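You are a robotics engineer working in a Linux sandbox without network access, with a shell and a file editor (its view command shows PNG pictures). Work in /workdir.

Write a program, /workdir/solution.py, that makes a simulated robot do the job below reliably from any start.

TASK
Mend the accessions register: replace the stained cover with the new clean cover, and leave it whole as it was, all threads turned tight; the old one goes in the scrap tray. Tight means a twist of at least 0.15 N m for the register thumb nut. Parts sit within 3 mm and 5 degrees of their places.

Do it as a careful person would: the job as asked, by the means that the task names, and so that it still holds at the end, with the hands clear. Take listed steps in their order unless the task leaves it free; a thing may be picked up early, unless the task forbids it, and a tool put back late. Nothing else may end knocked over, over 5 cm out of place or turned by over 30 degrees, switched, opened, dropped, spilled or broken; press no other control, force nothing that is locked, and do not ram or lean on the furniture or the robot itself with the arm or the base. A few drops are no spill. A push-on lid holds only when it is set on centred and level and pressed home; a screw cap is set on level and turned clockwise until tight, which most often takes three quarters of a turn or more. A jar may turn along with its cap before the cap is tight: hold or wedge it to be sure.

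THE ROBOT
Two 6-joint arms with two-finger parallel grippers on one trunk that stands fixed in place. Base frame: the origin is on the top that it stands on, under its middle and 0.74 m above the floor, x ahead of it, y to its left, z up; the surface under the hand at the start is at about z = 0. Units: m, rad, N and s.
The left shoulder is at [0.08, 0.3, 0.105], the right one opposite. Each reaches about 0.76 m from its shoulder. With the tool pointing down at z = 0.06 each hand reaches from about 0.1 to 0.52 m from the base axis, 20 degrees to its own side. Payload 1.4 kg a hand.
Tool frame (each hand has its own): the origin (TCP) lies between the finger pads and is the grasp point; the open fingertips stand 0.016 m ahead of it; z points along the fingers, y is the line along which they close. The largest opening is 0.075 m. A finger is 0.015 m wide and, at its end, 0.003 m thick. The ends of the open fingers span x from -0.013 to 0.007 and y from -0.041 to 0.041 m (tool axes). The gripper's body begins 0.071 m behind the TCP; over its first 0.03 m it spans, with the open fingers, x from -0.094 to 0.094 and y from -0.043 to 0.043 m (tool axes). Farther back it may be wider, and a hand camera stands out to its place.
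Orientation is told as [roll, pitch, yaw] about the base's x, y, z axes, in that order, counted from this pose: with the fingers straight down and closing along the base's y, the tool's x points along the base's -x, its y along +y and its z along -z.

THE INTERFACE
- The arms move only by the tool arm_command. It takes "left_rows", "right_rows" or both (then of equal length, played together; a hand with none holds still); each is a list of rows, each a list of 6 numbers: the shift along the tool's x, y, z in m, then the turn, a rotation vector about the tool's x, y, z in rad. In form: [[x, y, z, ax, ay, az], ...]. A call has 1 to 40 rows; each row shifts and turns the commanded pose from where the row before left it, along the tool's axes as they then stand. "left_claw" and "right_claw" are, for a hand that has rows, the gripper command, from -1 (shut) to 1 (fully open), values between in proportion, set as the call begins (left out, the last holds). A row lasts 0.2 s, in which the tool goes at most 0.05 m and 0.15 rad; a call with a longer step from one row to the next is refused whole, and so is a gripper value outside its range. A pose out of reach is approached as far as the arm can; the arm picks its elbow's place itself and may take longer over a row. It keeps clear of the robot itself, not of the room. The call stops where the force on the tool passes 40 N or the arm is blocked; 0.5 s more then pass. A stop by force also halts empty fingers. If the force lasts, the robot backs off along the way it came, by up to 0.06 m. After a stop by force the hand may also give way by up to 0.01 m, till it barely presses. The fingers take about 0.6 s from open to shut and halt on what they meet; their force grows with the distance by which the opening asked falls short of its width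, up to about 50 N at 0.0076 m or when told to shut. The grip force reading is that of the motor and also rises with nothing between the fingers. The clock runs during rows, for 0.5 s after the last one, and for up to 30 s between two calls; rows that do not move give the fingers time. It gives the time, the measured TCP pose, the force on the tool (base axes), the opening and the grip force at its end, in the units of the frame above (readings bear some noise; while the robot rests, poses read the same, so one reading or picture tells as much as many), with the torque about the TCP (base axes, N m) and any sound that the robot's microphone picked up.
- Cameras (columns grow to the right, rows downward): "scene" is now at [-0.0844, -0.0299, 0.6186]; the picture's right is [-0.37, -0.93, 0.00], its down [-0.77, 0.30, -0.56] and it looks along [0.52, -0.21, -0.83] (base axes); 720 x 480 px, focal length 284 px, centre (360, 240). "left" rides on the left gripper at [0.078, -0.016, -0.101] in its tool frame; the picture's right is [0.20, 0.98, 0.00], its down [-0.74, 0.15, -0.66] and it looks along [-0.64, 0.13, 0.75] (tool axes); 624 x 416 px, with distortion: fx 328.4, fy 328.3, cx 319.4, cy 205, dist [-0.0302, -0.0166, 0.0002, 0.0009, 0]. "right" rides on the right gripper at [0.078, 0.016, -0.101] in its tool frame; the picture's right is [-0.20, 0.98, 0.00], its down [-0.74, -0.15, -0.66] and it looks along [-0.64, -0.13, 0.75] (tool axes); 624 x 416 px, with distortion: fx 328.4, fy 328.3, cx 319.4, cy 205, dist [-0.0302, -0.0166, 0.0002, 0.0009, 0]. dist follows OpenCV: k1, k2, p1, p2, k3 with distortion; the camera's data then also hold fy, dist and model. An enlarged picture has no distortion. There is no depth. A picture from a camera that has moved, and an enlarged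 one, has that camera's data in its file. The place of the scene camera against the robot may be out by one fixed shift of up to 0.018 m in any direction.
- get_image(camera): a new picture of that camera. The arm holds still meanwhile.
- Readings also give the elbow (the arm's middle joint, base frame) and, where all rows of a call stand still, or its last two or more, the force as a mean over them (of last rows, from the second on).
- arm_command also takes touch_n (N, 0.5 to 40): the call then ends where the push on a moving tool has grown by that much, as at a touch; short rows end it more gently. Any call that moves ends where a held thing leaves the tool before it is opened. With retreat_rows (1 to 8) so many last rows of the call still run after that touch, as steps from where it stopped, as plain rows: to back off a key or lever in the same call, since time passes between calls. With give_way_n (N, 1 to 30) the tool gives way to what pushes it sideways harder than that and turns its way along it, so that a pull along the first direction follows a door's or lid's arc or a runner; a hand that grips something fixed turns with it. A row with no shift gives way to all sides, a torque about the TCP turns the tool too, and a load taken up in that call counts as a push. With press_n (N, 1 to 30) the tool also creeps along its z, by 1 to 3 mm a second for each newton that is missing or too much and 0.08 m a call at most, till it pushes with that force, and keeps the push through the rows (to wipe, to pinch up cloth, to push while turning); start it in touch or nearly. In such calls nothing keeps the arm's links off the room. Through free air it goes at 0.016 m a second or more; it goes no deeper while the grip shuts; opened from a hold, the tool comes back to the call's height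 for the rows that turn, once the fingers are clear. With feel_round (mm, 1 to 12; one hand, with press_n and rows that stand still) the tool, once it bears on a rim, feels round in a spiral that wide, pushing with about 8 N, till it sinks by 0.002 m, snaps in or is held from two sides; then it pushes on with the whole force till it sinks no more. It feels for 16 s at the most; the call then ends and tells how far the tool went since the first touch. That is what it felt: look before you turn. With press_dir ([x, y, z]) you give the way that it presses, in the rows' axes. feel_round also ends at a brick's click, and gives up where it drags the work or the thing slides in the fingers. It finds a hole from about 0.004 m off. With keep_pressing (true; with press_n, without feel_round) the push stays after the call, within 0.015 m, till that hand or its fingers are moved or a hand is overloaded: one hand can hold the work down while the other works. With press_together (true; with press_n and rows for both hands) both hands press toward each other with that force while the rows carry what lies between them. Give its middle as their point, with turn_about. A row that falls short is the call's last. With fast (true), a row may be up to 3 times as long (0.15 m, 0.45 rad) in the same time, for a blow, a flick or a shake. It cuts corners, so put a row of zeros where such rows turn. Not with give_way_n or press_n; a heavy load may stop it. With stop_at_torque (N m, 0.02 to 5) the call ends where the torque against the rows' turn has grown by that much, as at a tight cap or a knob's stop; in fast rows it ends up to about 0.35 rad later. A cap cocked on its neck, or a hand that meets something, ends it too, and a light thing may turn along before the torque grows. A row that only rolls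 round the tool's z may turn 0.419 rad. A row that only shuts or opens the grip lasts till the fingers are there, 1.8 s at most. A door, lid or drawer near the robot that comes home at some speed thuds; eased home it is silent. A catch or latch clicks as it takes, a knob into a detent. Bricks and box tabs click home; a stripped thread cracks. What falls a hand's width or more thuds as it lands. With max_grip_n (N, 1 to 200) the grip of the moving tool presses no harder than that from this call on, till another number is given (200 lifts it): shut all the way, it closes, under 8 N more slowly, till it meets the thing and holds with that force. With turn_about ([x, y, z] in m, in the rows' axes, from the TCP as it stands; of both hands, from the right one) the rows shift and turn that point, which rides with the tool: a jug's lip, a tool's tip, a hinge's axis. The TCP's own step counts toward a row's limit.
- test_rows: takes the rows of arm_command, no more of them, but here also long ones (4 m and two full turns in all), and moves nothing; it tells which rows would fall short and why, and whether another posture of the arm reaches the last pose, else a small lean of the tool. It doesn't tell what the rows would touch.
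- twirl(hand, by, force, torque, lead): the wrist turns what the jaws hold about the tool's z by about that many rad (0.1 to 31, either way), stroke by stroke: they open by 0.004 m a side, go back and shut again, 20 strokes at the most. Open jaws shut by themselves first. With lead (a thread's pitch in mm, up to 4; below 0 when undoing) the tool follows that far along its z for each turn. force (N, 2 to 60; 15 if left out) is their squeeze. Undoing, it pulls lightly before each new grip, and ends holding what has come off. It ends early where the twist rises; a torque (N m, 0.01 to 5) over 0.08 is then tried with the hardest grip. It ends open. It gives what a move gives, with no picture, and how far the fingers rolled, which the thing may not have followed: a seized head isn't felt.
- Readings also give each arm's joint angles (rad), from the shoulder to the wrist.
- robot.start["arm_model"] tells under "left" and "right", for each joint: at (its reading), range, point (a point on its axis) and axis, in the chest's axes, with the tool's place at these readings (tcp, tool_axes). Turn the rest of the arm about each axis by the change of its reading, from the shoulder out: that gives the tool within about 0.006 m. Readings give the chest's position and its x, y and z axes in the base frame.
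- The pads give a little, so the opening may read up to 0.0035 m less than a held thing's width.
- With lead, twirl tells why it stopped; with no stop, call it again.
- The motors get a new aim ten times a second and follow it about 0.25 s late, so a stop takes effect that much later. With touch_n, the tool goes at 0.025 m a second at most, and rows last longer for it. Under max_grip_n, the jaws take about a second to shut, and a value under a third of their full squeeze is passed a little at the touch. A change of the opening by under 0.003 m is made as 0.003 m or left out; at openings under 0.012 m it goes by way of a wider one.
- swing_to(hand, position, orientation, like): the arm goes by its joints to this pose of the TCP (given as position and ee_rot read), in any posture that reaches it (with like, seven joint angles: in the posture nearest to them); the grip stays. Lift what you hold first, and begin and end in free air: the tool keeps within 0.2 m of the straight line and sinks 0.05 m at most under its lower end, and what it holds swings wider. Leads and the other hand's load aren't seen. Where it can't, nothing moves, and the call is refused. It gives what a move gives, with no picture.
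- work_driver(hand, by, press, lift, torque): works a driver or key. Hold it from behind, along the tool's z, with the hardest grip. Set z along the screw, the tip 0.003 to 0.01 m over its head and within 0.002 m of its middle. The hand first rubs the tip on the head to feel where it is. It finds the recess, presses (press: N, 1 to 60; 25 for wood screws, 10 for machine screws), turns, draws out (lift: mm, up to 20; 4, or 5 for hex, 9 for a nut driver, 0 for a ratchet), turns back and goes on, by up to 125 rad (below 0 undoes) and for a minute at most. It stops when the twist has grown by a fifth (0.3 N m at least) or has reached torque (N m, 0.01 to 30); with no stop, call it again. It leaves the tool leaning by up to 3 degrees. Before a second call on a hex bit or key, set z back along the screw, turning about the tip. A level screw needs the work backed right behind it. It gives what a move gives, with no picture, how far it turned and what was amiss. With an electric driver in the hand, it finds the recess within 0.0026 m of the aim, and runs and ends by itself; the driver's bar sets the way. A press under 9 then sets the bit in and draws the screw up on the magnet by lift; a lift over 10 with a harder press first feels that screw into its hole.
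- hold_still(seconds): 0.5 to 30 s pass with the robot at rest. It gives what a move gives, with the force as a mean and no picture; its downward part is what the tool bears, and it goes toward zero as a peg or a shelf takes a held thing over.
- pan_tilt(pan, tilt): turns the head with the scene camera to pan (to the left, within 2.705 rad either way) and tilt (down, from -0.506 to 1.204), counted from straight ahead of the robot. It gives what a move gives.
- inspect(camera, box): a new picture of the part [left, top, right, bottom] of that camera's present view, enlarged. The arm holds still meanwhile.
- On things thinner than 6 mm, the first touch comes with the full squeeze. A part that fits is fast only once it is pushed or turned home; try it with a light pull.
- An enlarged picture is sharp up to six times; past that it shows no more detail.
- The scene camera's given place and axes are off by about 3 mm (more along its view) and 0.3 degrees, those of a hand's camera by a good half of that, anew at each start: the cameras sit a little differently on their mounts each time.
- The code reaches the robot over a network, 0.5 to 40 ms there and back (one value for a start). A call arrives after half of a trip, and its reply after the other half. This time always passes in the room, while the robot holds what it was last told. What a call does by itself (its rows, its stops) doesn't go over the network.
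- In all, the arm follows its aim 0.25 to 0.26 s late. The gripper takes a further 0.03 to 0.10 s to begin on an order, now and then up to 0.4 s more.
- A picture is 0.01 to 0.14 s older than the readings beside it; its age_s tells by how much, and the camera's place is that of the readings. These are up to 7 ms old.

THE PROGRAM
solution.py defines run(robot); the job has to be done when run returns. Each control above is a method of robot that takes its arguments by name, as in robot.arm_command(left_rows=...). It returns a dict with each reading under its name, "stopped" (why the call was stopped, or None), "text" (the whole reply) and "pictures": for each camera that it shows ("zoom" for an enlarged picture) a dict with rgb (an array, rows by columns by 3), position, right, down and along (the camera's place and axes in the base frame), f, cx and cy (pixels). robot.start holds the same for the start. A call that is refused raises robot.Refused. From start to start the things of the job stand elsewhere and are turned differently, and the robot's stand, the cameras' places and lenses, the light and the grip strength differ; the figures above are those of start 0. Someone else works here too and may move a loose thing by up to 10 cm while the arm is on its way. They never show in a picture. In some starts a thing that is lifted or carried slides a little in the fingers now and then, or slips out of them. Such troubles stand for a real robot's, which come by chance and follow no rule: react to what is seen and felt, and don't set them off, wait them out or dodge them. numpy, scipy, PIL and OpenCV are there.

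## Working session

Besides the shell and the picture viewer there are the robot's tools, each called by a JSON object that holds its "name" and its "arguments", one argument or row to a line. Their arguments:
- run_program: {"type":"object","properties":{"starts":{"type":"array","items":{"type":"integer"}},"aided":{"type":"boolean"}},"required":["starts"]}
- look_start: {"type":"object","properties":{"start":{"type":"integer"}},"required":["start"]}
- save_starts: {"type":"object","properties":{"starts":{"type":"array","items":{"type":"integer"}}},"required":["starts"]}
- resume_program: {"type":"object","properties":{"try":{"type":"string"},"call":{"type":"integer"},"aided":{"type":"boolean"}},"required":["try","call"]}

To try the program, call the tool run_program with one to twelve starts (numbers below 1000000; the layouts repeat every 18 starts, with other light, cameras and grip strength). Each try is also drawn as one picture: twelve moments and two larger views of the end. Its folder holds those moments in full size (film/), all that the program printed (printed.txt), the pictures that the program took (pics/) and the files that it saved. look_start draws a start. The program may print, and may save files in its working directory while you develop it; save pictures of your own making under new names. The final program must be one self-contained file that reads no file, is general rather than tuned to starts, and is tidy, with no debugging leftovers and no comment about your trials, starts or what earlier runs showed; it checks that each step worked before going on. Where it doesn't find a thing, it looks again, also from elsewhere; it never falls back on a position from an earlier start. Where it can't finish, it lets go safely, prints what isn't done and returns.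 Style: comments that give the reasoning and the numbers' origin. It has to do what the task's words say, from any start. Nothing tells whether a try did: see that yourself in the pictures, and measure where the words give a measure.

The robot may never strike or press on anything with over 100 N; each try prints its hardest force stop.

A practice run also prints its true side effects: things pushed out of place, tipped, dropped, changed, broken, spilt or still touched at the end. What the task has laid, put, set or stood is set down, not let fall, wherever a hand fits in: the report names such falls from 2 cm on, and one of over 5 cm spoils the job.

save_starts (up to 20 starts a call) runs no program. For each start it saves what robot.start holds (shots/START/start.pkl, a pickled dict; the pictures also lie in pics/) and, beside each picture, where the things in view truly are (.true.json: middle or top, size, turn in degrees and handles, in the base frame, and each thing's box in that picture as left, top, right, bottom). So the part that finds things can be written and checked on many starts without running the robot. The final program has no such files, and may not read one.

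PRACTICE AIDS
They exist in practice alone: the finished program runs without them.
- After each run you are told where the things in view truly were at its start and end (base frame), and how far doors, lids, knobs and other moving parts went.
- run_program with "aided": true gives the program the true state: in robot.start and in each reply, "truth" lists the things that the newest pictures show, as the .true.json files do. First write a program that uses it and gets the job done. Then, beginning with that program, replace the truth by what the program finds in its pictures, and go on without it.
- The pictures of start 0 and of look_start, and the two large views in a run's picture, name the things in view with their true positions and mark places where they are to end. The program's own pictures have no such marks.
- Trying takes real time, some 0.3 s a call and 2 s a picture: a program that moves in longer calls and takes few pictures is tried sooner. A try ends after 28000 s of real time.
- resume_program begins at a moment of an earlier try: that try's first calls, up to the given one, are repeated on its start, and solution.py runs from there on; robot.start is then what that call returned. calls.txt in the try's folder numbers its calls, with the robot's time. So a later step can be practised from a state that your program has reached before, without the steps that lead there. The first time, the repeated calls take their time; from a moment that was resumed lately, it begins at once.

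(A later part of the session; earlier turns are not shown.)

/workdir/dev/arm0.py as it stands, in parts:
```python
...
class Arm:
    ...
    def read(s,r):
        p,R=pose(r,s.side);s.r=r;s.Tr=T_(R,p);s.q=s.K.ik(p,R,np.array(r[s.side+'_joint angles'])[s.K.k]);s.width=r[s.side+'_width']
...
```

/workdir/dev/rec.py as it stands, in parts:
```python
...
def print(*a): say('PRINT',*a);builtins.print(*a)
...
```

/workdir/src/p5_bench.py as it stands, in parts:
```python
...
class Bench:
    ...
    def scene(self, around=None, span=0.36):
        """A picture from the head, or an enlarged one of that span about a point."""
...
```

```bash
cd /workdir && cat src/p*.py > solution.py && cmp solution.py keep/sol_063.py; awk 'length>120' solution.py | wc -l; python -c "import ast;ast.parse(open('solution.py').read());print('ok')"; wc -l solution.py; grep -n "open(\|np.save\|imwrite\|pickle\|truth" solution.py | head
```

```text
0
ok
2263 solution.py
7:The motors' readings are degrees off the truth, so each arm calibrates itself from its own
```

{"name": "run_program", "arguments": {
  "starts": [239,240,241,242,243,244,245,246,247,248,249,250],
  "aided": false
}}

```text
start 239: the program ran to its end; ended at 969 s after 430 calls; force stops 0; side effects: none; picture: runs/064_start239/film.png
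truly, at the start (base frame, m): accessions register middle [0.258, -0.068, 0.023], turned -82.0 degrees; clean cover middle [0.234, 0.172, 0.007], turned 0.0 degrees; register thumb nut middle [0.203, 0.016, 0.042], turned -82.0 degrees; register thumb nut middle [0.286, 0.028, 0.042], turned -82.0 degrees; stained cover middle [0.258, -0.068, 0.029], turned -82.0 degrees; scrap tray top [0.34, -0.38, 0.004], turned -90.0 degrees; scrap tray middle [0.34, -0.38, 0.012], turned -90.0 degrees; register leaflet middle [0.516, -0.011, 0.133], turned -91.0 degrees
truly, at the end (base frame, m): accessions register middle [0.259, -0.067, 0.023], turned -83.0 degrees; clean cover middle [0.258, -0.067, 0.029], turned -84.0 degrees; register thumb nut middle [0.206, 0.018, 0.042], turned -79.0 degrees; register thumb nut middle [0.29, 0.028, 0.042], turned -152.0 degrees; stained cover middle [0.334, -0.38, 0.011], turned -89.0 degrees; scrap tray top [0.34, -0.38, 0.004], turned -90.0 degrees; scrap tray middle [0.34, -0.38, 0.012], turned -90.0 degrees; register leaflet middle [0.516, -0.011, 0.133], turned -91.0 degrees
The register is mended and the stained cover is in the scrap tray.

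start 240: the program ran to its end; ended at 1144 s after 508 calls; force stops 0; side effects: none; picture: runs/064_start240/film.png
truly, at the start (base frame, m): accessions register middle [0.367, 0.085, 0.023], turned -131.0 degrees; clean cover middle [0.313, 0.432, 0.007], turned -46.0 degrees; register thumb nut middle [0.395, 0.181, 0.042], turned -131.0 degrees; register thumb nut middle [0.458, 0.126, 0.042], turned -131.0 degrees; stained cover middle [0.367, 0.085, 0.029], turned -131.0 degrees; scrap tray top [0.34, -0.23, 0.004], turned -90.0 degrees; scrap tray middle [0.34, -0.23, 0.012], turned -90.0 degrees; register leaflet middle [0.614, 0.13, 0.133], turned -90.0 degrees
truly, at the end (base frame, m): accessions register middle [0.37, 0.085, 0.023], turned -132.0 degrees; clean cover middle [0.371, 0.085, 0.029], turned -132.0 degrees; register thumb nut middle [0.4, 0.18, 0.042], turned 147.0 degrees; register thumb nut middle [0.463, 0.124, 0.042], turned 105.0 degrees; stained cover middle [0.331, -0.236, 0.011], turned -91.0 degrees; scrap tray top [0.34, -0.23, 0.004], turned -90.0 degrees; scrap tray middle [0.34, -0.23, 0.012], turned -90.0 degrees; register leaflet middle [0.614, 0.13, 0.133], turned -90.0 degrees
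Trouble: the clean cover is not where it was
The register is mended and the stained cover is in the scrap tray.

start 241: the program ran to its end; ended at 1017 s after 465 calls; force stops 0; side effects: none; picture: runs/064_start241/film.png
truly, at the start (base frame, m): accessions register middle [0.337, 0.006, 0.023], turned -91.0 degrees; clean cover middle [0.326, 0.267, 0.007], turned -173.0 degrees; register thumb nut middle [0.297, 0.098, 0.042], turned -91.0 degrees; register thumb nut middle [0.381, 0.096, 0.042], turned -91.0 degrees; stained cover middle [0.337, 0.006, 0.029], turned -91.0 degrees; scrap tray top [0.34, -0.28, 0.004], turned -90.0 degrees; scrap tray middle [0.34, -0.28, 0.012], turned -90.0 degrees; register leaflet middle [0.608, 0.055, 0.133], turned -90.0 degrees
truly, at the end (base frame, m): accessions register middle [0.336, 0.005, 0.023], turned -93.0 degrees; clean cover middle [0.334, 0.005, 0.029], turned -94.0 degrees; register thumb nut middle [0.299, 0.098, 0.042], turned -111.0 degrees; register thumb nut middle [0.383, 0.093, 0.042], turned -166.0 degrees; stained cover middle [0.332, -0.285, 0.011], turned -90.0 degrees; scrap tray top [0.34, -0.28, 0.004], turned -90.0 degrees; scrap tray middle [0.34, -0.28, 0.012], turned -90.0 degrees
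The register is mended and the stained cover is in the scrap tray.

start 242: the program ran to its end; ended at 1133 s after 487 calls; force stops 0; side effects: none; picture: runs/064_start242/film.png
truly, at the start (base frame, m): accessions register middle [0.234, 0.094, 0.023], turned -87.0 degrees; clean cover middle [0.346, 0.4, 0.007], turned 23.0 degrees; register thumb nut middle [0.188, 0.183, 0.042], turned -87.0 degrees; register thumb nut middle [0.272, 0.187, 0.042], turned -87.0 degrees; stained cover middle [0.234, 0.094, 0.029], turned -87.0 degrees; scrap tray top [0.29, -0.23, 0.004], turned -90.0 degrees; scrap tray middle [0.29, -0.23, 0.012], turned -90.0 degrees; register leaflet middle [0.53, 0.015, 0.133], turned -95.0 degrees
truly, at the end (base frame, m): accessions register middle [0.237, 0.093, 0.023], turned -90.0 degrees; clean cover middle [0.236, 0.093, 0.029], turned -90.0 degrees; register thumb nut middle [0.194, 0.184, 0.042], turned 122.0 degrees; register thumb nut middle [0.278, 0.184, 0.042], turned 2.0 degrees; stained cover middle [0.289, -0.222, 0.011], turned 91.0 degrees; scrap tray top [0.29, -0.23, 0.004], turned -90.0 degrees; scrap tray middle [0.29, -0.23, 0.012], turned -90.0 degrees; register leaflet middle [0.53, 0.015, 0.133], turned -95.0 degrees
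Trouble: something is under the stained cover
Trouble: the thumb nut is not where it was
The register is mended and the stained cover is in the scrap tray.

start 243: the program ran to its end; ended at 1052 s after 468 calls; force stops 0; side effects: none; picture: runs/064_start243/film.png
truly, at the start (base frame, m): accessions register middle [0.341, 0.112, 0.023], turned -93.0 degrees; clean cover middle [0.246, 0.377, 0.007], turned 71.0 degrees; register thumb nut middle [0.303, 0.204, 0.042], turned -93.0 degrees; register thumb nut middle [0.387, 0.201, 0.042], turned -93.0 degrees; stained cover middle [0.341, 0.112, 0.029], turned -93.0 degrees; scrap tray top [0.34, -0.23, 0.004], turned -90.0 degrees; scrap tray middle [0.34, -0.23, 0.012], turned -90.0 degrees; register leaflet middle [0.579, 0.176, 0.133], turned -94.0 degrees
truly, at the end (base frame, m): accessions register middle [0.337, 0.106, 0.023], turned -93.0 degrees; clean cover middle [0.335, 0.106, 0.029], turned -94.0 degrees; register thumb nut middle [0.3, 0.199, 0.042], turned 45.0 degrees; register thumb nut middle [0.384, 0.194, 0.042], turned -171.0 degrees; stained cover middle [0.337, -0.245, 0.011], turned -91.0 degrees; scrap tray top [0.34, -0.23, 0.004], turned -90.0 degrees; scrap tray middle [0.34, -0.23, 0.012], turned -90.0 degrees; register leaflet middle [0.579, 0.176, 0.133], turned -94.0 degrees
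Trouble: the clean cover is not where it was
The register is mended and the stained cover is in the scrap tray.

start 244: the program ran to its end; ended at 915 s after 407 calls; force stops 0; side effects: none; picture: runs/064_start244/film.png
truly, at the start (base frame, m): accessions register middle [0.326, 0.023, 0.023], turned -67.0 degrees; clean cover middle [0.264, 0.304, 0.007], turned -5.0 degrees; register thumb nut middle [0.252, 0.09, 0.042], turned -67.0 degrees; register thumb nut middle [0.329, 0.123, 0.042], turned -67.0 degrees; stained cover middle [0.326, 0.023, 0.029], turned -67.0 degrees; scrap tray top [0.34, -0.28, 0.004], turned -90.0 degrees; scrap tray middle [0.34, -0.28, 0.012], turned -90.0 degrees; register leaflet middle [0.567, -0.005, 0.133], turned -92.0 degrees
truly, at the end (base frame, m): accessions register middle [0.329, 0.022, 0.023], turned -68.0 degrees; clean cover middle [0.329, 0.023, 0.029], turned -68.0 degrees; register thumb nut middle [0.256, 0.091, 0.042], turned 65.0 degrees; register thumb nut middle [0.334, 0.122, 0.042], turned -100.0 degrees; stained cover middle [0.334, -0.285, 0.011], turned -90.0 degrees; scrap tray top [0.34, -0.28, 0.004], turned -90.0 degrees; scrap tray middle [0.34, -0.28, 0.012], turned -90.0 degrees
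Trouble: the clean cover is not where it was
The register is mended and the stained cover is in the scrap tray.

start 245: the program ran to its end; ended at 1282 s after 624 calls; force stops 0; side effects: none; picture: runs/064_start245/film.png
truly, at the start (base frame, m): accessions register middle [0.302, 0.085, 0.023], turned -86.0 degrees; clean cover middle [0.256, 0.389, 0.007], turned -99.0 degrees; register thumb nut middle [0.253, 0.173, 0.042], turned -86.0 degrees; register thumb nut middle [0.336, 0.179, 0.042], turned -86.0 degrees; stained cover middle [0.302, 0.085, 0.029], turned -86.0 degrees; scrap tray top [0.34, -0.18, 0.004], turned -90.0 degrees; scrap tray middle [0.34, -0.18, 0.012], turned -90.0 degrees; register leaflet middle [0.59, 0.088, 0.133], turned -91.0 degrees
truly, at the end (base frame, m): accessions register middle [0.299, 0.08, 0.023], turned -86.0 degrees; clean cover middle [0.296, 0.08, 0.029], turned -87.0 degrees; register thumb nut middle [0.251, 0.169, 0.042], turned 42.0 degrees; register thumb nut middle [0.335, 0.174, 0.042], turned 164.0 degrees; stained cover middle [0.34, -0.187, 0.011], turned -90.0 degrees; scrap tray top [0.34, -0.18, 0.004], turned -90.0 degrees; scrap tray middle [0.34, -0.18, 0.012], turned -90.0 degrees; register leaflet middle [0.59, 0.088, 0.133], turned -91.0 degrees
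Trouble: the thumb nut is not where it was
The register is mended and the stained cover is in the scrap tray.

start 246: the program ran to its end; ended at 885 s after 384 calls; force stops 0; side effects: none; picture: runs/064_start246/film.png
truly, at the start (base frame, m): accessions register middle [0.288, 0.004, 0.023], turned -56.0 degrees; clean cover middle [0.252, 0.327, 0.007], turned 45.0 degrees; register thumb nut middle [0.202, 0.056, 0.042], turned -56.0 degrees; register thumb nut middle [0.272, 0.103, 0.042], turned -56.0 degrees; stained cover middle [0.288, 0.004, 0.029], turned -56.0 degrees; scrap tray top [0.34, -0.28, 0.004], turned -90.0 degrees; scrap tray middle [0.34, -0.28, 0.012], turned -90.0 degrees; register leaflet middle [0.587, 0.169, 0.133], turned -87.0 degrees
truly, at the end (base frame, m): accessions register middle [0.289, 0.004, 0.023], turned -56.0 degrees; clean cover middle [0.291, 0.004, 0.029], turned -56.0 degrees; register thumb nut middle [0.204, 0.057, 0.042], turned -177.0 degrees; register thumb nut middle [0.274, 0.103, 0.042], turned 156.0 degrees; stained cover middle [0.335, -0.288, 0.011], turned -90.0 degrees; scrap tray top [0.34, -0.28, 0.004], turned -90.0 degrees; scrap tray middle [0.34, -0.28, 0.012], turned -90.0 degrees; register leaflet middle [0.587, 0.169, 0.133], turned -87.0 degrees
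The register is mended and the stained cover is in the scrap tray.

start 247: the program ran to its end; ended at 1084 s after 478 calls; force stops 0; side effects: none; picture: runs/064_start247/film.png
truly, at the start (base frame, m): accessions register middle [0.374, 0.127, 0.023], turned -144.0 degrees; clean cover middle [0.52, 0.396, 0.007], turned -168.0 degrees; register thumb nut middle [0.423, 0.215, 0.042], turned -144.0 degrees; register thumb nut middle [0.472, 0.147, 0.042], turned -144.0 degrees; stained cover middle [0.374, 0.127, 0.029], turned -144.0 degrees; scrap tray top [0.184, -0.085, 0.004], turned -135.0 degrees; scrap tray middle [0.184, -0.085, 0.012], turned -135.0 degrees; register leaflet middle [0.632, -0.024, 0.133], turned -135.0 degrees
truly, at the end (base frame, m): accessions register middle [0.376, 0.125, 0.023], turned -145.0 degrees; clean cover middle [0.375, 0.125, 0.029], turned -145.0 degrees; register thumb nut middle [0.427, 0.211, 0.042], turned 142.0 degrees; register thumb nut middle [0.475, 0.142, 0.042], turned 101.0 degrees; stained cover middle [0.173, -0.09, 0.011], turned -137.0 degrees; scrap tray top [0.184, -0.085, 0.004], turned -135.0 degrees; scrap tray middle [0.184, -0.085, 0.012], turned -135.0 degrees
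The register is mended and the stained cover is in the scrap tray.

start 248: the program ran to its end; ended at 981 s after 429 calls; force stops 0; side effects: none; picture: runs/064_start248/film.png
truly, at the start (base frame, m): accessions register middle [0.294, 0.078, 0.023], turned -82.0 degrees; clean cover middle [0.27, 0.35, 0.007], turned 85.0 degrees; register thumb nut middle [0.24, 0.162, 0.042], turned -82.0 degrees; register thumb nut middle [0.323, 0.173, 0.042], turned -82.0 degrees; stained cover middle [0.294, 0.078, 0.029], turned -82.0 degrees; scrap tray top [0.29, -0.23, 0.004], turned -90.0 degrees; scrap tray middle [0.29, -0.23, 0.012], turned -90.0 degrees; register leaflet middle [0.554, 0.155, 0.133], turned -88.0 degrees
truly, at the end (base frame, m): accessions register middle [0.293, 0.075, 0.023], turned -84.0 degrees; clean cover middle [0.291, 0.074, 0.029], turned -84.0 degrees; register thumb nut middle [0.241, 0.16, 0.042], turned 86.0 degrees; register thumb nut middle [0.325, 0.17, 0.042], turned -98.0 degrees; stained cover middle [0.292, -0.24, 0.011], turned -91.0 degrees; scrap tray top [0.29, -0.23, 0.004], turned -90.0 degrees; scrap tray middle [0.29, -0.23, 0.012], turned -90.0 degrees; register leaflet middle [0.554, 0.155, 0.133], turned -88.0 degrees
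The register is mended and the stained cover is in the scrap tray.

start 249: the program ran to its end; ended at 1031 s after 485 calls; force stops 0; side effects: none; picture: runs/064_start249/film.png
truly, at the start (base frame, m): accessions register middle [0.322, 0.052, 0.023], turned -87.0 degrees; clean cover middle [0.436, 0.372, 0.007], turned -88.0 degrees; register thumb nut middle [0.275, 0.141, 0.042], turned -87.0 degrees; register thumb nut middle [0.359, 0.145, 0.042], turned -87.0 degrees; stained cover middle [0.322, 0.052, 0.029], turned -87.0 degrees; scrap tray top [0.34, -0.28, 0.004], turned -90.0 degrees; scrap tray middle [0.34, -0.28, 0.012], turned -90.0 degrees; register leaflet middle [0.584, 0.018, 0.133], turned -82.0 degrees
truly, at the end (base frame, m): accessions register middle [0.32, 0.05, 0.023], turned -88.0 degrees; clean cover middle [0.318, 0.05, 0.029], turned -89.0 degrees; register thumb nut middle [0.275, 0.14, 0.042], turned 42.0 degrees; register thumb nut middle [0.359, 0.143, 0.042], turned 166.0 degrees; stained cover middle [0.34, -0.287, 0.011], turned -90.0 degrees; scrap tray top [0.34, -0.28, 0.004], turned -90.0 degrees; scrap tray middle [0.34, -0.28, 0.012], turned -90.0 degrees
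The register is mended and the stained cover is in the scrap tray.

start 250: the program ran to its end; ended at 1088 s after 489 calls; force stops 0; side effects: none; picture: runs/064_start250/film.png
truly, at the start (base frame, m): accessions register middle [0.367, 0.05, 0.023], turned -113.0 degrees; clean cover middle [0.301, 0.319, 0.007], turned -41.0 degrees; register thumb nut middle [0.364, 0.15, 0.042], turned -113.0 degrees; register thumb nut middle [0.442, 0.117, 0.042], turned -113.0 degrees; stained cover middle [0.367, 0.05, 0.029], turned -113.0 degrees; scrap tray top [0.34, -0.28, 0.004], turned -90.0 degrees; scrap tray middle [0.34, -0.28, 0.012], turned -90.0 degrees; register leaflet middle [0.604, 0.173, 0.133], turned -89.0 degrees
truly, at the end (base frame, m): accessions register middle [0.369, 0.05, 0.023], turned -115.0 degrees; clean cover middle [0.368, 0.051, 0.029], turned -116.0 degrees; register thumb nut middle [0.37, 0.15, 0.042], turned -165.0 degrees; register thumb nut middle [0.446, 0.115, 0.042], turned 141.0 degrees; stained cover middle [0.338, -0.273, 0.011], turned 90.0 degrees; scrap tray top [0.34, -0.28, 0.004], turned -90.0 degrees; scrap tray middle [0.34, -0.28, 0.012], turned -90.0 degrees; register leaflet middle [0.604, 0.173, 0.133], turned -89.0 degrees
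Trouble: the clean cover has slipped or was stopped on its way
The register is mended and the stained cover is in the scrap tray.
```

View /workdir/runs/064_start245/film.png

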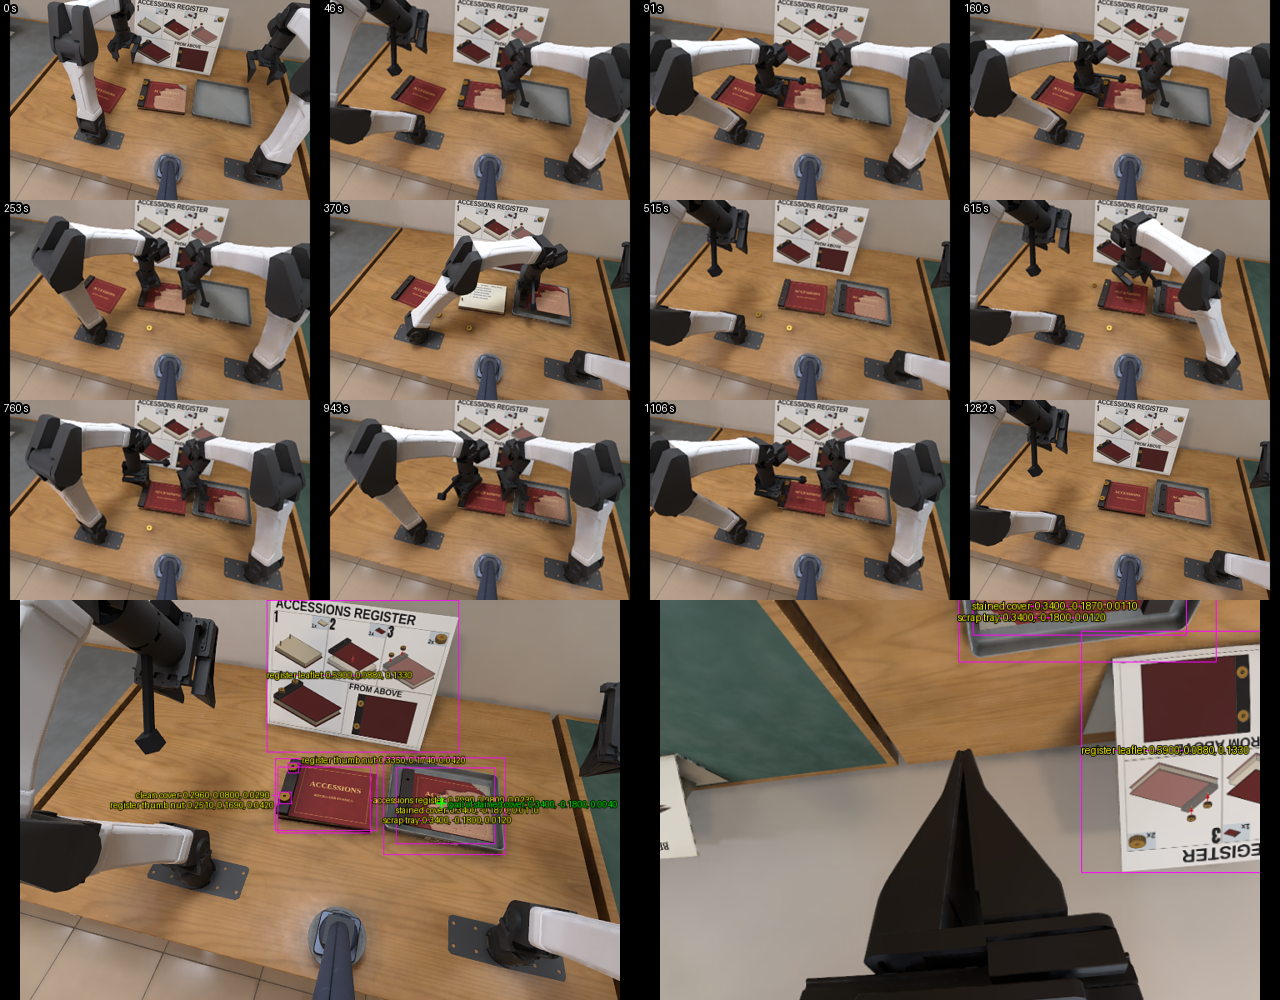

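```bash
cd /workdir; cat dev/off.py; ls runs/064_start245 runs/064_start245/film; for r in runs/064_start245 runs/063_start233; do python dev/off.py $r 2>&1 | tail -5; done
```

```text
exec(open('/workdir/dev/lib.py').read())
def V(f):
    d=json.load(open(f[:-4]+'.json'));d['rgb']=cv2.imread(f)[...,::-1];return View(d)
def meas(scene,zoom,stained):
    h,z=V(scene),V(zoom);g,_=Overhead(h,.026).find_cover(stained)
    f=fit_in_base(z,untouched_edges,raised(g,PAGES_TOP),np.diag(np.array([.01,.01,.012,.004,.004,.06])**2),45)
    f=fit_in_base(z,register_edges,f.pose,np.diag(np.array([.002,.002,.002,.0005,.0005,.02])**2),5)
    P=f.pose;eye=place(inv(P),z.pose[:3,3]);s=np.sign(eye[1]);C=inv(z.pose)@P
    E=line((-.1,s*HALF_WIDTH,-PAGES_TOP),(.1,s*HALF_WIDTH,-PAGES_TOP),(0,s,0),BOARD_EDGE,.002)
    found,across,seen,sharp=find_edges(z,C,E,14);u=z.pixels(place(C,E[:,:3]));k=((z.pixels(place(C,E[:,:3]+[0,.001,0]))-u)*across).sum(1)
    d=((found-u)*across).sum(1)/k;w=sharp*1.
    for _ in range(8): p=np.polyfit(E[:,0]*1e3,d,1,w=w);w=sharp/(1+((np.polyval(p,E[:,0]*1e3)-d)/.3)**2)
    return np.array([-p[1],-np.degrees(p[0])]),P,h
if __name__=='__main__':
  for r in sys.argv[1:]:
    Z=sorted(glob.glob(r+'/pics/*zoom.png'));S=sorted(glob.glob(r+'/pics/*scene.png'))
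    a,P,h=meas(S[1],Z[0],True);b,_,_=meas(S[-1],[z for z in Z if z>S[-1]][0],False)
    h.pose[2,3]+=PAGES_TOP-P[2,3];t=[]
    for k in (.6,.85,1): o=Overhead(h,TRAY_RIM*k);t.append(((o.match(o.tray_pattern(),np.pi)[0][:2,3]-P[:2,3])*1e3).round())
    print(r[-12:],'start',a.round(2),'end',b.round(2),'diff',(b-a).round(2),'tray-reg',*t,flush=True)
runs/064_start245:
calls.txt
film
film.png
pics
printed.txt
solution.py

runs/064_start245/film:
00_0s.png
01_46s.png
02_91s.png
03_160s.png
04_253s.png
05_370s.png
06_515s.png
07_615s.png
08_760s.png
09_943s.png
10_1106s.png
11_1282s.png
064_start245 start [-0.41  0.1 ] end [-2.83 -0.93] diff [-2.42 -1.03] tray-reg [  42. -270.] [  38. -266.] [  34. -266.]
063_start233 start [ 0.   -0.13] end [-2.53 -1.08] diff [-2.53 -0.96] tray-reg [-175. -275.] [-179. -275.] [-179. -275.]
```

```bash
cd /workdir && python - <<'E'
import cv2,glob,numpy as np
T=[]
for n in range(239,251):
    f=sorted(glob.glob(f'runs/064_start{n}/pics/*scene.png'))[-1]
    im=cv2.imread(f)[40:400,120:600].copy()
    cv2.putText(im,str(n),(5,25),0,.8,(255,255,255),2);T.append(im)
cv2.imwrite('/workdir/dev/ends_064.png',np.vstack([np.hstack(T[i:i+4]) for i in (0,4,8)]))
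E
python dev/off.py runs/064_start* 2>&1 | cut -c1-80
```

```text
064_start239 start [-0.46 -0.05] end [-1.2  -0.66] diff [-0.74 -0.61] tray-reg [
064_start240 start [0.01 0.04] end [0.03 0.05] diff [0.02 0.01] tray-reg [ -21. 
064_start241 start [-0.44  0.09] end [-2.49 -0.9 ] diff [-2.05 -0.99] tray-reg [
064_start242 start [-0.3   0.09] end [-0.92 -0.49] diff [-0.62 -0.58] tray-reg [
064_start243 start [-0.33  0.01] end [-2.8  -1.05] diff [-2.47 -1.07] tray-reg [
064_start244 start [-0.4   0.03] end [-0.02  0.12] diff [0.38 0.1 ] tray-reg [  
064_start245 start [-0.41  0.1 ] end [-2.83 -0.93] diff [-2.42 -1.03] tray-reg [
064_start246 start [-0.22  0.04] end [0.26 0.02] diff [ 0.47 -0.03] tray-reg [  
064_start247 start [0.06 0.  ] end [-1.05 -0.21] diff [-1.11 -0.21] tray-reg [-1
064_start248 start [-0.31  0.01] end [-2.45 -0.77] diff [-2.14 -0.78] tray-reg [
064_start249 start [-0.42  0.07] end [-2.74 -0.89] diff [-2.32 -0.95] tray-reg [
064_start250 start [-0.3   0.03] end [-2.   -0.65] diff [-1.7  -0.68] tray-reg [
```

View /workdir/dev/ends_064.png

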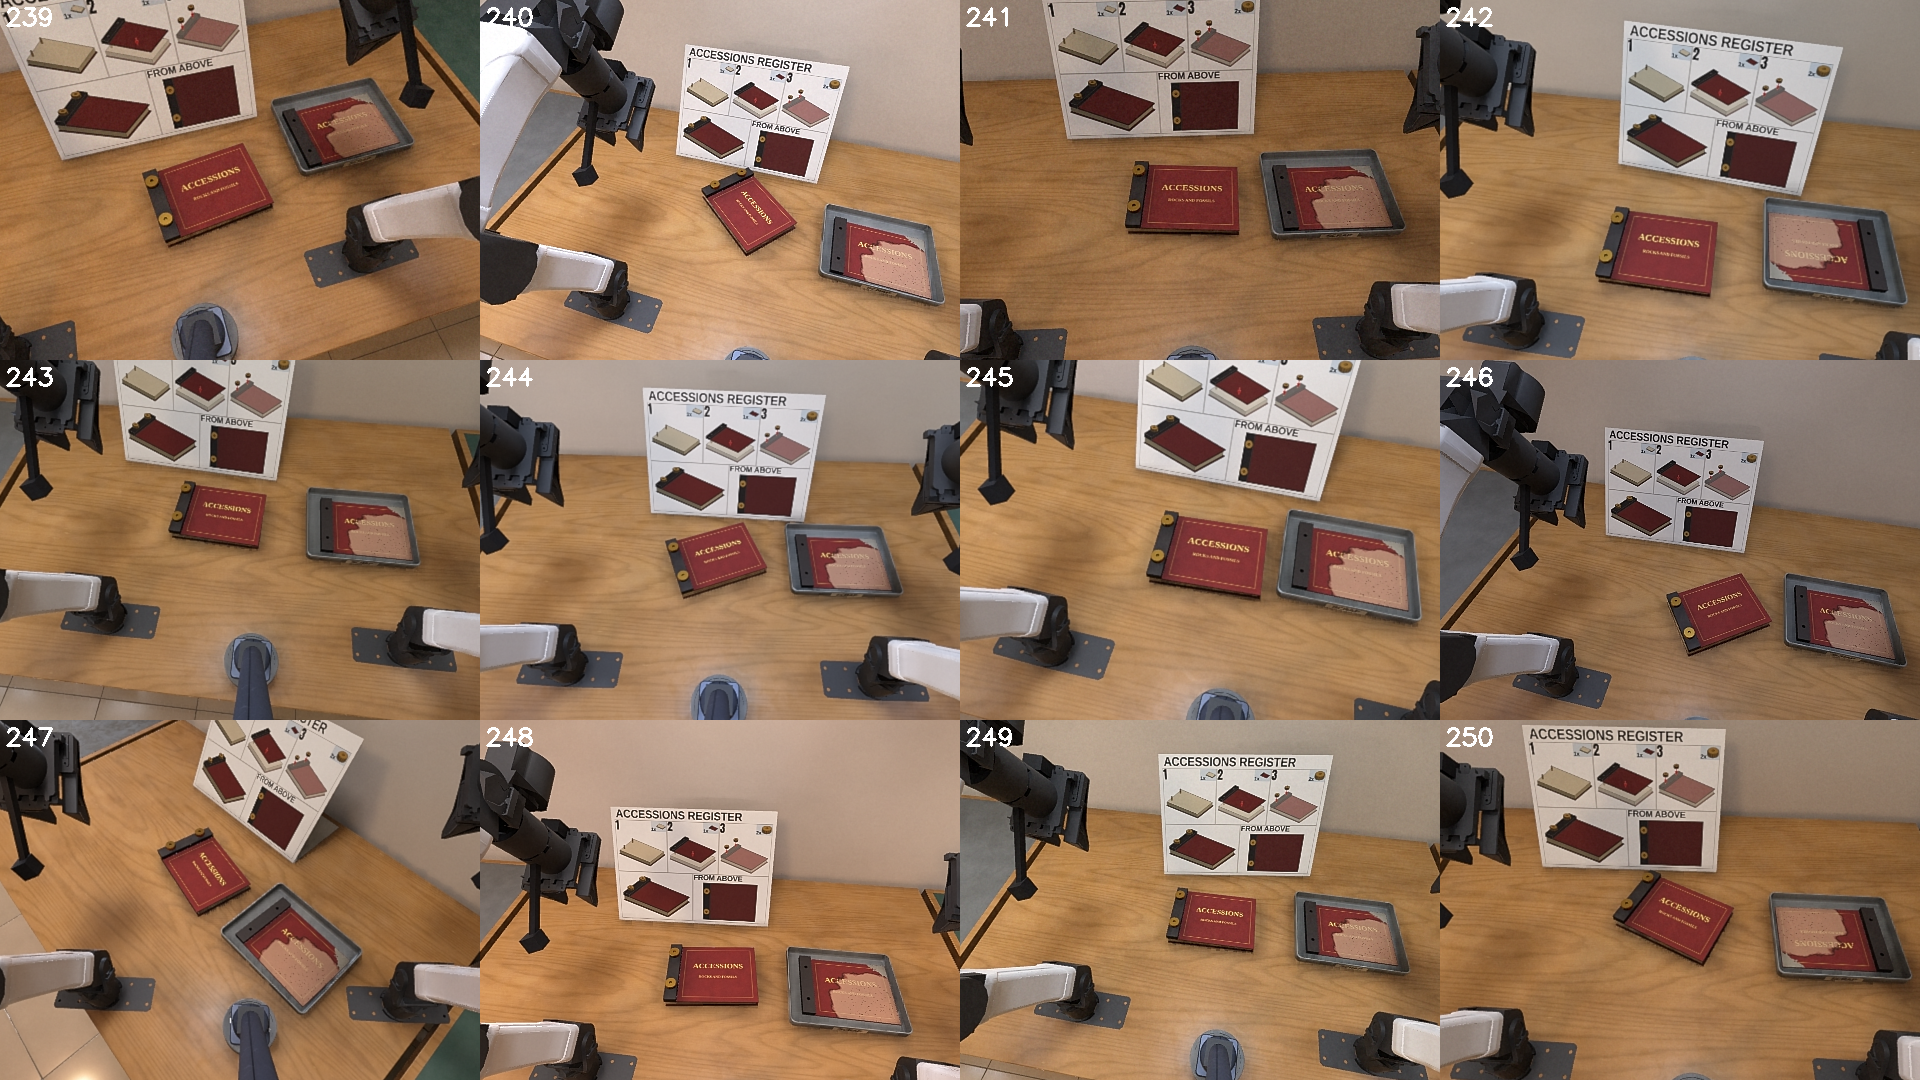

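{"name": "run_program", "arguments": {
  "starts": [251,252,253,254,255,256,257,258,259,260,261,262],
  "aided": false
}}

```text
start 251: the program ran to its end; ended at 1101 s after 495 calls; force stops 0; side effects: none; picture: runs/065_start251/film.png
truly, at the start (base frame, m): accessions register middle [0.36, 0.19, 0.023], turned 172.0 degrees; clean cover middle [0.531, 0.451, 0.007], turned -113.0 degrees; register thumb nut middle [0.456, 0.219, 0.042], turned 172.0 degrees; register thumb nut middle [0.445, 0.136, 0.042], turned 172.0 degrees; stained cover middle [0.36, 0.19, 0.029], turned 172.0 degrees; scrap tray top [0.184, -0.085, 0.004], turned -135.0 degrees; scrap tray middle [0.184, -0.085, 0.012], turned -135.0 degrees; register leaflet middle [0.706, 0.079, 0.133], turned -129.0 degrees
truly, at the end (base frame, m): accessions register middle [0.364, 0.191, 0.023], turned 172.0 degrees; clean cover middle [0.364, 0.192, 0.029], turned 171.0 degrees; register thumb nut middle [0.46, 0.219, 0.042], turned 99.0 degrees; register thumb nut middle [0.448, 0.136, 0.042], turned -137.0 degrees; stained cover middle [0.174, -0.089, 0.011], turned -137.0 degrees; scrap tray top [0.184, -0.085, 0.004], turned -135.0 degrees; scrap tray middle [0.184, -0.085, 0.012], turned -135.0 degrees
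The register is mended and the stained cover is in the scrap tray.

start 252: the program ran to its end; ended at 1032 s after 480 calls; force stops 0; side effects: none; picture: runs/065_start252/film.png
truly, at the start (base frame, m): accessions register middle [0.253, -0.129, 0.023], turned -86.0 degrees; clean cover middle [0.222, 0.139, 0.007], turned 178.0 degrees; register thumb nut middle [0.205, -0.042, 0.042], turned -86.0 degrees; register thumb nut middle [0.288, -0.035, 0.042], turned -86.0 degrees; stained cover middle [0.253, -0.129, 0.029], turned -86.0 degrees; scrap tray top [0.34, -0.38, 0.004], turned -90.0 degrees; scrap tray middle [0.34, -0.38, 0.012], turned -90.0 degrees; register leaflet middle [0.536, 0.083, 0.133], turned -71.0 degrees
truly, at the end (base frame, m): accessions register middle [0.252, -0.126, 0.023], turned -85.0 degrees; clean cover middle [0.251, -0.125, 0.029], turned -85.0 degrees; register thumb nut middle [0.202, -0.038, 0.042], turned -133.0 degrees; register thumb nut middle [0.286, -0.031, 0.042], turned -161.0 degrees; stained cover middle [0.335, -0.379, 0.011], turned -90.0 degrees; scrap tray top [0.34, -0.38, 0.004], turned -90.0 degrees; scrap tray middle [0.34, -0.38, 0.012], turned -90.0 degrees; register leaflet middle [0.536, 0.083, 0.133], turned -71.0 degrees
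The register is mended and the stained cover is in the scrap tray.

start 253: the program ran to its end; ended at 1015 s after 458 calls; force stops 0; side effects: none; picture: runs/065_start253/film.png
truly, at the start (base frame, m): accessions register middle [0.374, 0.017, 0.023], turned -98.0 degrees; clean cover middle [0.257, 0.302, 0.007], turned 144.0 degrees; register thumb nut middle [0.346, 0.113, 0.042], turned -98.0 degrees; register thumb nut middle [0.429, 0.101, 0.042], turned -98.0 degrees; stained cover middle [0.374, 0.017, 0.029], turned -98.0 degrees; scrap tray top [0.34, -0.28, 0.004], turned -90.0 degrees; scrap tray middle [0.34, -0.28, 0.012], turned -90.0 degrees; register leaflet middle [0.585, 0.136, 0.133], turned -89.0 degrees
truly, at the end (base frame, m): accessions register middle [0.378, 0.025, 0.023], turned -99.0 degrees; clean cover middle [0.377, 0.026, 0.029], turned -100.0 degrees; register thumb nut middle [0.351, 0.121, 0.042], turned -111.0 degrees; register thumb nut middle [0.434, 0.108, 0.042], turned 167.0 degrees; stained cover middle [0.335, -0.269, 0.011], turned 90.0 degrees; scrap tray top [0.34, -0.28, 0.004], turned -90.0 degrees; scrap tray middle [0.34, -0.28, 0.012], turned -90.0 degrees; register leaflet middle [0.585, 0.136, 0.133], turned -89.0 degrees
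The register is mended and the stained cover is in the scrap tray.

start 254: the program ran to its end; ended at 1009 s after 461 calls; force stops 0; side effects: none; picture: runs/065_start254/film.png
truly, at the start (base frame, m): accessions register middle [0.347, 0.01, 0.023], turned -85.0 degrees; clean cover middle [0.299, 0.289, 0.007], turned 69.0 degrees; register thumb nut middle [0.297, 0.097, 0.042], turned -85.0 degrees; register thumb nut middle [0.38, 0.105, 0.042], turned -85.0 degrees; stained cover middle [0.347, 0.01, 0.029], turned -85.0 degrees; scrap tray top [0.34, -0.28, 0.004], turned -90.0 degrees; scrap tray middle [0.34, -0.28, 0.012], turned -90.0 degrees; register leaflet middle [0.604, 0.128, 0.133], turned -91.0 degrees
truly, at the end (base frame, m): accessions register middle [0.348, 0.012, 0.023], turned -85.0 degrees; clean cover middle [0.348, 0.013, 0.029], turned -85.0 degrees; register thumb nut middle [0.299, 0.099, 0.042], turned -72.0 degrees; register thumb nut middle [0.382, 0.106, 0.042], turned -117.0 degrees; stained cover middle [0.335, -0.286, 0.011], turned -89.0 degrees; scrap tray top [0.34, -0.28, 0.004], turned -90.0 degrees; scrap tray middle [0.34, -0.28, 0.012], turned -90.0 degrees; register leaflet middle [0.604, 0.128, 0.133], turned -91.0 degrees
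The register is mended and the stained cover is in the scrap tray.

start 255: the program ran to its end; ended at 1011 s after 451 calls; force stops 0; side effects: none; picture: runs/065_start255/film.png
truly, at the start (base frame, m): accessions register middle [0.353, 0.006, 0.023], turned -73.0 degrees; clean cover middle [0.283, 0.262, 0.007], turned 1.0 degrees; register thumb nut middle [0.287, 0.081, 0.042], turned -73.0 degrees; register thumb nut middle [0.367, 0.105, 0.042], turned -73.0 degrees; stained cover middle [0.353, 0.006, 0.029], turned -73.0 degrees; scrap tray top [0.34, -0.28, 0.004], turned -90.0 degrees; scrap tray middle [0.34, -0.28, 0.012], turned -90.0 degrees; register leaflet middle [0.587, 0.104, 0.133], turned -86.0 degrees
truly, at the end (base frame, m): accessions register middle [0.353, 0.006, 0.023], turned -74.0 degrees; clean cover middle [0.352, 0.005, 0.029], turned -75.0 degrees; register thumb nut middle [0.288, 0.082, 0.042], turned -55.0 degrees; register thumb nut middle [0.368, 0.105, 0.042], turned -153.0 degrees; stained cover middle [0.337, -0.283, 0.011], turned -90.0 degrees; scrap tray top [0.34, -0.28, 0.004], turned -90.0 degrees; scrap tray middle [0.34, -0.28, 0.012], turned -90.0 degrees; register leaflet middle [0.587, 0.104, 0.133], turned -86.0 degrees
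Trouble: the thumb nut is not where it was
The register is mended and the stained cover is in the scrap tray.

start 256: the program ran to its end; ended at 971 s after 453 calls; force stops 0; side effects: none; picture: runs/065_start256/film.png
truly, at the start (base frame, m): accessions register middle [0.262, 0.052, 0.023], turned -84.0 degrees; clean cover middle [0.272, 0.339, 0.007], turned -108.0 degrees; register thumb nut middle [0.21, 0.138, 0.042], turned -84.0 degrees; register thumb nut middle [0.294, 0.147, 0.042], turned -84.0 degrees; stained cover middle [0.262, 0.052, 0.029], turned -84.0 degrees; scrap tray top [0.34, -0.28, 0.004], turned -90.0 degrees; scrap tray middle [0.34, -0.28, 0.012], turned -90.0 degrees; register leaflet middle [0.571, 0.113, 0.133], turned -89.0 degrees
truly, at the end (base frame, m): accessions register middle [0.262, 0.052, 0.023], turned -85.0 degrees; clean cover middle [0.26, 0.051, 0.029], turned -86.0 degrees; register thumb nut middle [0.213, 0.139, 0.042], turned 97.0 degrees; register thumb nut middle [0.297, 0.146, 0.042], turned -14.0 degrees; stained cover middle [0.333, -0.273, 0.011], turned 90.0 degrees; scrap tray top [0.34, -0.28, 0.004], turned -90.0 degrees; scrap tray middle [0.34, -0.28, 0.012], turned -90.0 degrees; register leaflet middle [0.571, 0.113, 0.133], turned -89.0 degrees
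The register is mended and the stained cover is in the scrap tray.

start 257: the program ran to its end; ended at 986 s after 444 calls; force stops 0; side effects: none; picture: runs/065_start257/film.png
truly, at the start (base frame, m): accessions register middle [0.258, -0.068, 0.023], turned -82.0 degrees; clean cover middle [0.234, 0.172, 0.007], turned 0.0 degrees; register thumb nut middle [0.203, 0.016, 0.042], turned -82.0 degrees; register thumb nut middle [0.286, 0.028, 0.042], turned -82.0 degrees; stained cover middle [0.258, -0.068, 0.029], turned -82.0 degrees; scrap tray top [0.34, -0.38, 0.004], turned -90.0 degrees; scrap tray middle [0.34, -0.38, 0.012], turned -90.0 degrees; register leaflet middle [0.515, -0.011, 0.133], turned -91.0 degrees
truly, at the end (base frame, m): accessions register middle [0.258, -0.067, 0.023], turned -83.0 degrees; clean cover middle [0.258, -0.067, 0.029], turned -83.0 degrees; register thumb nut middle [0.205, 0.018, 0.042], turned -89.0 degrees; register thumb nut middle [0.289, 0.028, 0.042], turned -123.0 degrees; stained cover middle [0.333, -0.382, 0.011], turned -88.0 degrees; scrap tray top [0.34, -0.38, 0.004], turned -90.0 degrees; scrap tray middle [0.34, -0.38, 0.012], turned -90.0 degrees; register leaflet middle [0.515, -0.011, 0.133], turned -91.0 degrees
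The register is mended and the stained cover is in the scrap tray.

start 258: the program ran to its end; ended at 967 s after 439 calls; force stops 0; side effects: none; picture: runs/065_start258/film.png
truly, at the start (base frame, m): accessions register middle [0.367, 0.085, 0.023], turned -131.0 degrees; clean cover middle [0.313, 0.432, 0.007], turned -46.0 degrees; register thumb nut middle [0.395, 0.181, 0.042], turned -131.0 degrees; register thumb nut middle [0.458, 0.126, 0.042], turned -131.0 degrees; stained cover middle [0.367, 0.085, 0.029], turned -131.0 degrees; scrap tray top [0.34, -0.23, 0.004], turned -90.0 degrees; scrap tray middle [0.34, -0.23, 0.012], turned -90.0 degrees; register leaflet middle [0.614, 0.13, 0.133], turned -90.0 degrees
truly, at the end (base frame, m): accessions register middle [0.373, 0.086, 0.023], turned -133.0 degrees; clean cover middle [0.373, 0.087, 0.029], turned -133.0 degrees; register thumb nut middle [0.404, 0.181, 0.042], turned 159.0 degrees; register thumb nut middle [0.465, 0.124, 0.042], turned 127.0 degrees; stained cover middle [0.332, -0.241, 0.011], turned -90.0 degrees; scrap tray top [0.34, -0.23, 0.004], turned -90.0 degrees; scrap tray middle [0.34, -0.23, 0.012], turned -90.0 degrees; register leaflet middle [0.614, 0.13, 0.133], turned -90.0 degrees
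The register is mended and the stained cover is in the scrap tray.

start 259: the program ran to its end; ended at 1181 s after 518 calls; force stops 0; side effects: none; picture: runs/065_start259/film.png
truly, at the start (base frame, m): accessions register middle [0.337, 0.006, 0.023], turned -91.0 degrees; clean cover middle [0.326, 0.267, 0.007], turned -173.0 degrees; register thumb nut middle [0.297, 0.098, 0.042], turned -91.0 degrees; register thumb nut middle [0.381, 0.096, 0.042], turned -91.0 degrees; stained cover middle [0.337, 0.006, 0.029], turned -91.0 degrees; scrap tray top [0.34, -0.28, 0.004], turned -90.0 degrees; scrap tray middle [0.34, -0.28, 0.012], turned -90.0 degrees; register leaflet middle [0.608, 0.055, 0.133], turned -90.0 degrees
truly, at the end (base frame, m): accessions register middle [0.334, 0.003, 0.023], turned -93.0 degrees; clean cover middle [0.334, 0.003, 0.029], turned -94.0 degrees; register thumb nut middle [0.298, 0.097, 0.042], turned -110.0 degrees; register thumb nut middle [0.382, 0.092, 0.042], turned -162.0 degrees; stained cover middle [0.338, -0.286, 0.011], turned -91.0 degrees; scrap tray top [0.34, -0.28, 0.004], turned -90.0 degrees; scrap tray middle [0.34, -0.28, 0.012], turned -90.0 degrees
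Trouble: the thumb nut is not where it was
The register is mended and the stained cover is in the scrap tray.

start 260: the program ran to its end; ended at 1299 s after 611 calls; force stops 0; side effects: none; picture: runs/065_start260/film.png
truly, at the start (base frame, m): accessions register middle [0.234, 0.094, 0.023], turned -87.0 degrees; clean cover middle [0.346, 0.4, 0.007], turned 23.0 degrees; register thumb nut middle [0.188, 0.183, 0.042], turned -87.0 degrees; register thumb nut middle [0.272, 0.187, 0.042], turned -87.0 degrees; stained cover middle [0.234, 0.094, 0.029], turned -87.0 degrees; scrap tray top [0.29, -0.23, 0.004], turned -90.0 degrees; scrap tray middle [0.29, -0.23, 0.012], turned -90.0 degrees; register leaflet middle [0.53, 0.015, 0.133], turned -95.0 degrees
truly, at the end (base frame, m): accessions register middle [0.238, 0.092, 0.023], turned -90.0 degrees; clean cover middle [0.236, 0.092, 0.029], turned -91.0 degrees; register thumb nut middle [0.196, 0.183, 0.042], turned 59.0 degrees; register thumb nut middle [0.28, 0.183, 0.042], turned -14.0 degrees; stained cover middle [0.289, -0.218, 0.011], turned 92.0 degrees; scrap tray top [0.29, -0.23, 0.004], turned -90.0 degrees; scrap tray middle [0.29, -0.23, 0.012], turned -90.0 degrees; register leaflet middle [0.53, 0.015, 0.133], turned -95.0 degrees
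Trouble: the stained cover has slipped or was stopped on its way
Trouble: the stained cover is not where it was
Trouble: something is under the stained cover
Trouble: the clean cover has slipped
Trouble: the thumb nut has slipped
The register is mended and the stained cover is in the scrap tray.

start 261: the program ran to its end; ended at 1052 s after 486 calls; force stops 0; side effects: none; picture: runs/065_start261/film.png
truly, at the start (base frame, m): accessions register middle [0.341, 0.112, 0.023], turned -93.0 degrees; clean cover middle [0.246, 0.377, 0.007], turned 71.0 degrees; register thumb nut middle [0.303, 0.204, 0.042], turned -93.0 degrees; register thumb nut middle [0.387, 0.201, 0.042], turned -93.0 degrees; stained cover middle [0.341, 0.112, 0.029], turned -93.0 degrees; scrap tray top [0.34, -0.23, 0.004], turned -90.0 degrees; scrap tray middle [0.34, -0.23, 0.012], turned -90.0 degrees; register leaflet middle [0.579, 0.176, 0.133], turned -94.0 degrees
truly, at the end (base frame, m): accessions register middle [0.341, 0.106, 0.023], turned -94.0 degrees; clean cover middle [0.339, 0.106, 0.029], turned -95.0 degrees; register thumb nut middle [0.306, 0.2, 0.042], turned -93.0 degrees; register thumb nut middle [0.39, 0.193, 0.042], turned -148.0 degrees; stained cover middle [0.331, -0.239, 0.011], turned -91.0 degrees; scrap tray top [0.34, -0.23, 0.004], turned -90.0 degrees; scrap tray middle [0.34, -0.23, 0.012], turned -90.0 degrees; register leaflet middle [0.579, 0.176, 0.133], turned -94.0 degrees
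Trouble: the stained cover has slipped
The register is mended and the stained cover is in the scrap tray.

start 262: the program ran to its end; ended at 936 s after 413 calls; force stops 0; side effects: none; picture: runs/065_start262/film.png
truly, at the start (base frame, m): accessions register middle [0.326, 0.023, 0.023], turned -67.0 degrees; clean cover middle [0.264, 0.304, 0.007], turned -5.0 degrees; register thumb nut middle [0.252, 0.09, 0.042], turned -67.0 degrees; register thumb nut middle [0.329, 0.123, 0.042], turned -67.0 degrees; stained cover middle [0.326, 0.023, 0.029], turned -67.0 degrees; scrap tray top [0.34, -0.28, 0.004], turned -90.0 degrees; scrap tray middle [0.34, -0.28, 0.012], turned -90.0 degrees; register leaflet middle [0.567, -0.005, 0.133], turned -92.0 degrees
truly, at the end (base frame, m): accessions register middle [0.328, 0.023, 0.023], turned -68.0 degrees; clean cover middle [0.329, 0.023, 0.029], turned -68.0 degrees; register thumb nut middle [0.255, 0.092, 0.042], turned -50.0 degrees; register thumb nut middle [0.333, 0.123, 0.042], turned -85.0 degrees; stained cover middle [0.336, -0.286, 0.011], turned -90.0 degrees; scrap tray top [0.34, -0.28, 0.004], turned -90.0 degrees; scrap tray middle [0.34, -0.28, 0.012], turned -90.0 degrees
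The register is mended and the stained cover is in the scrap tray.
```

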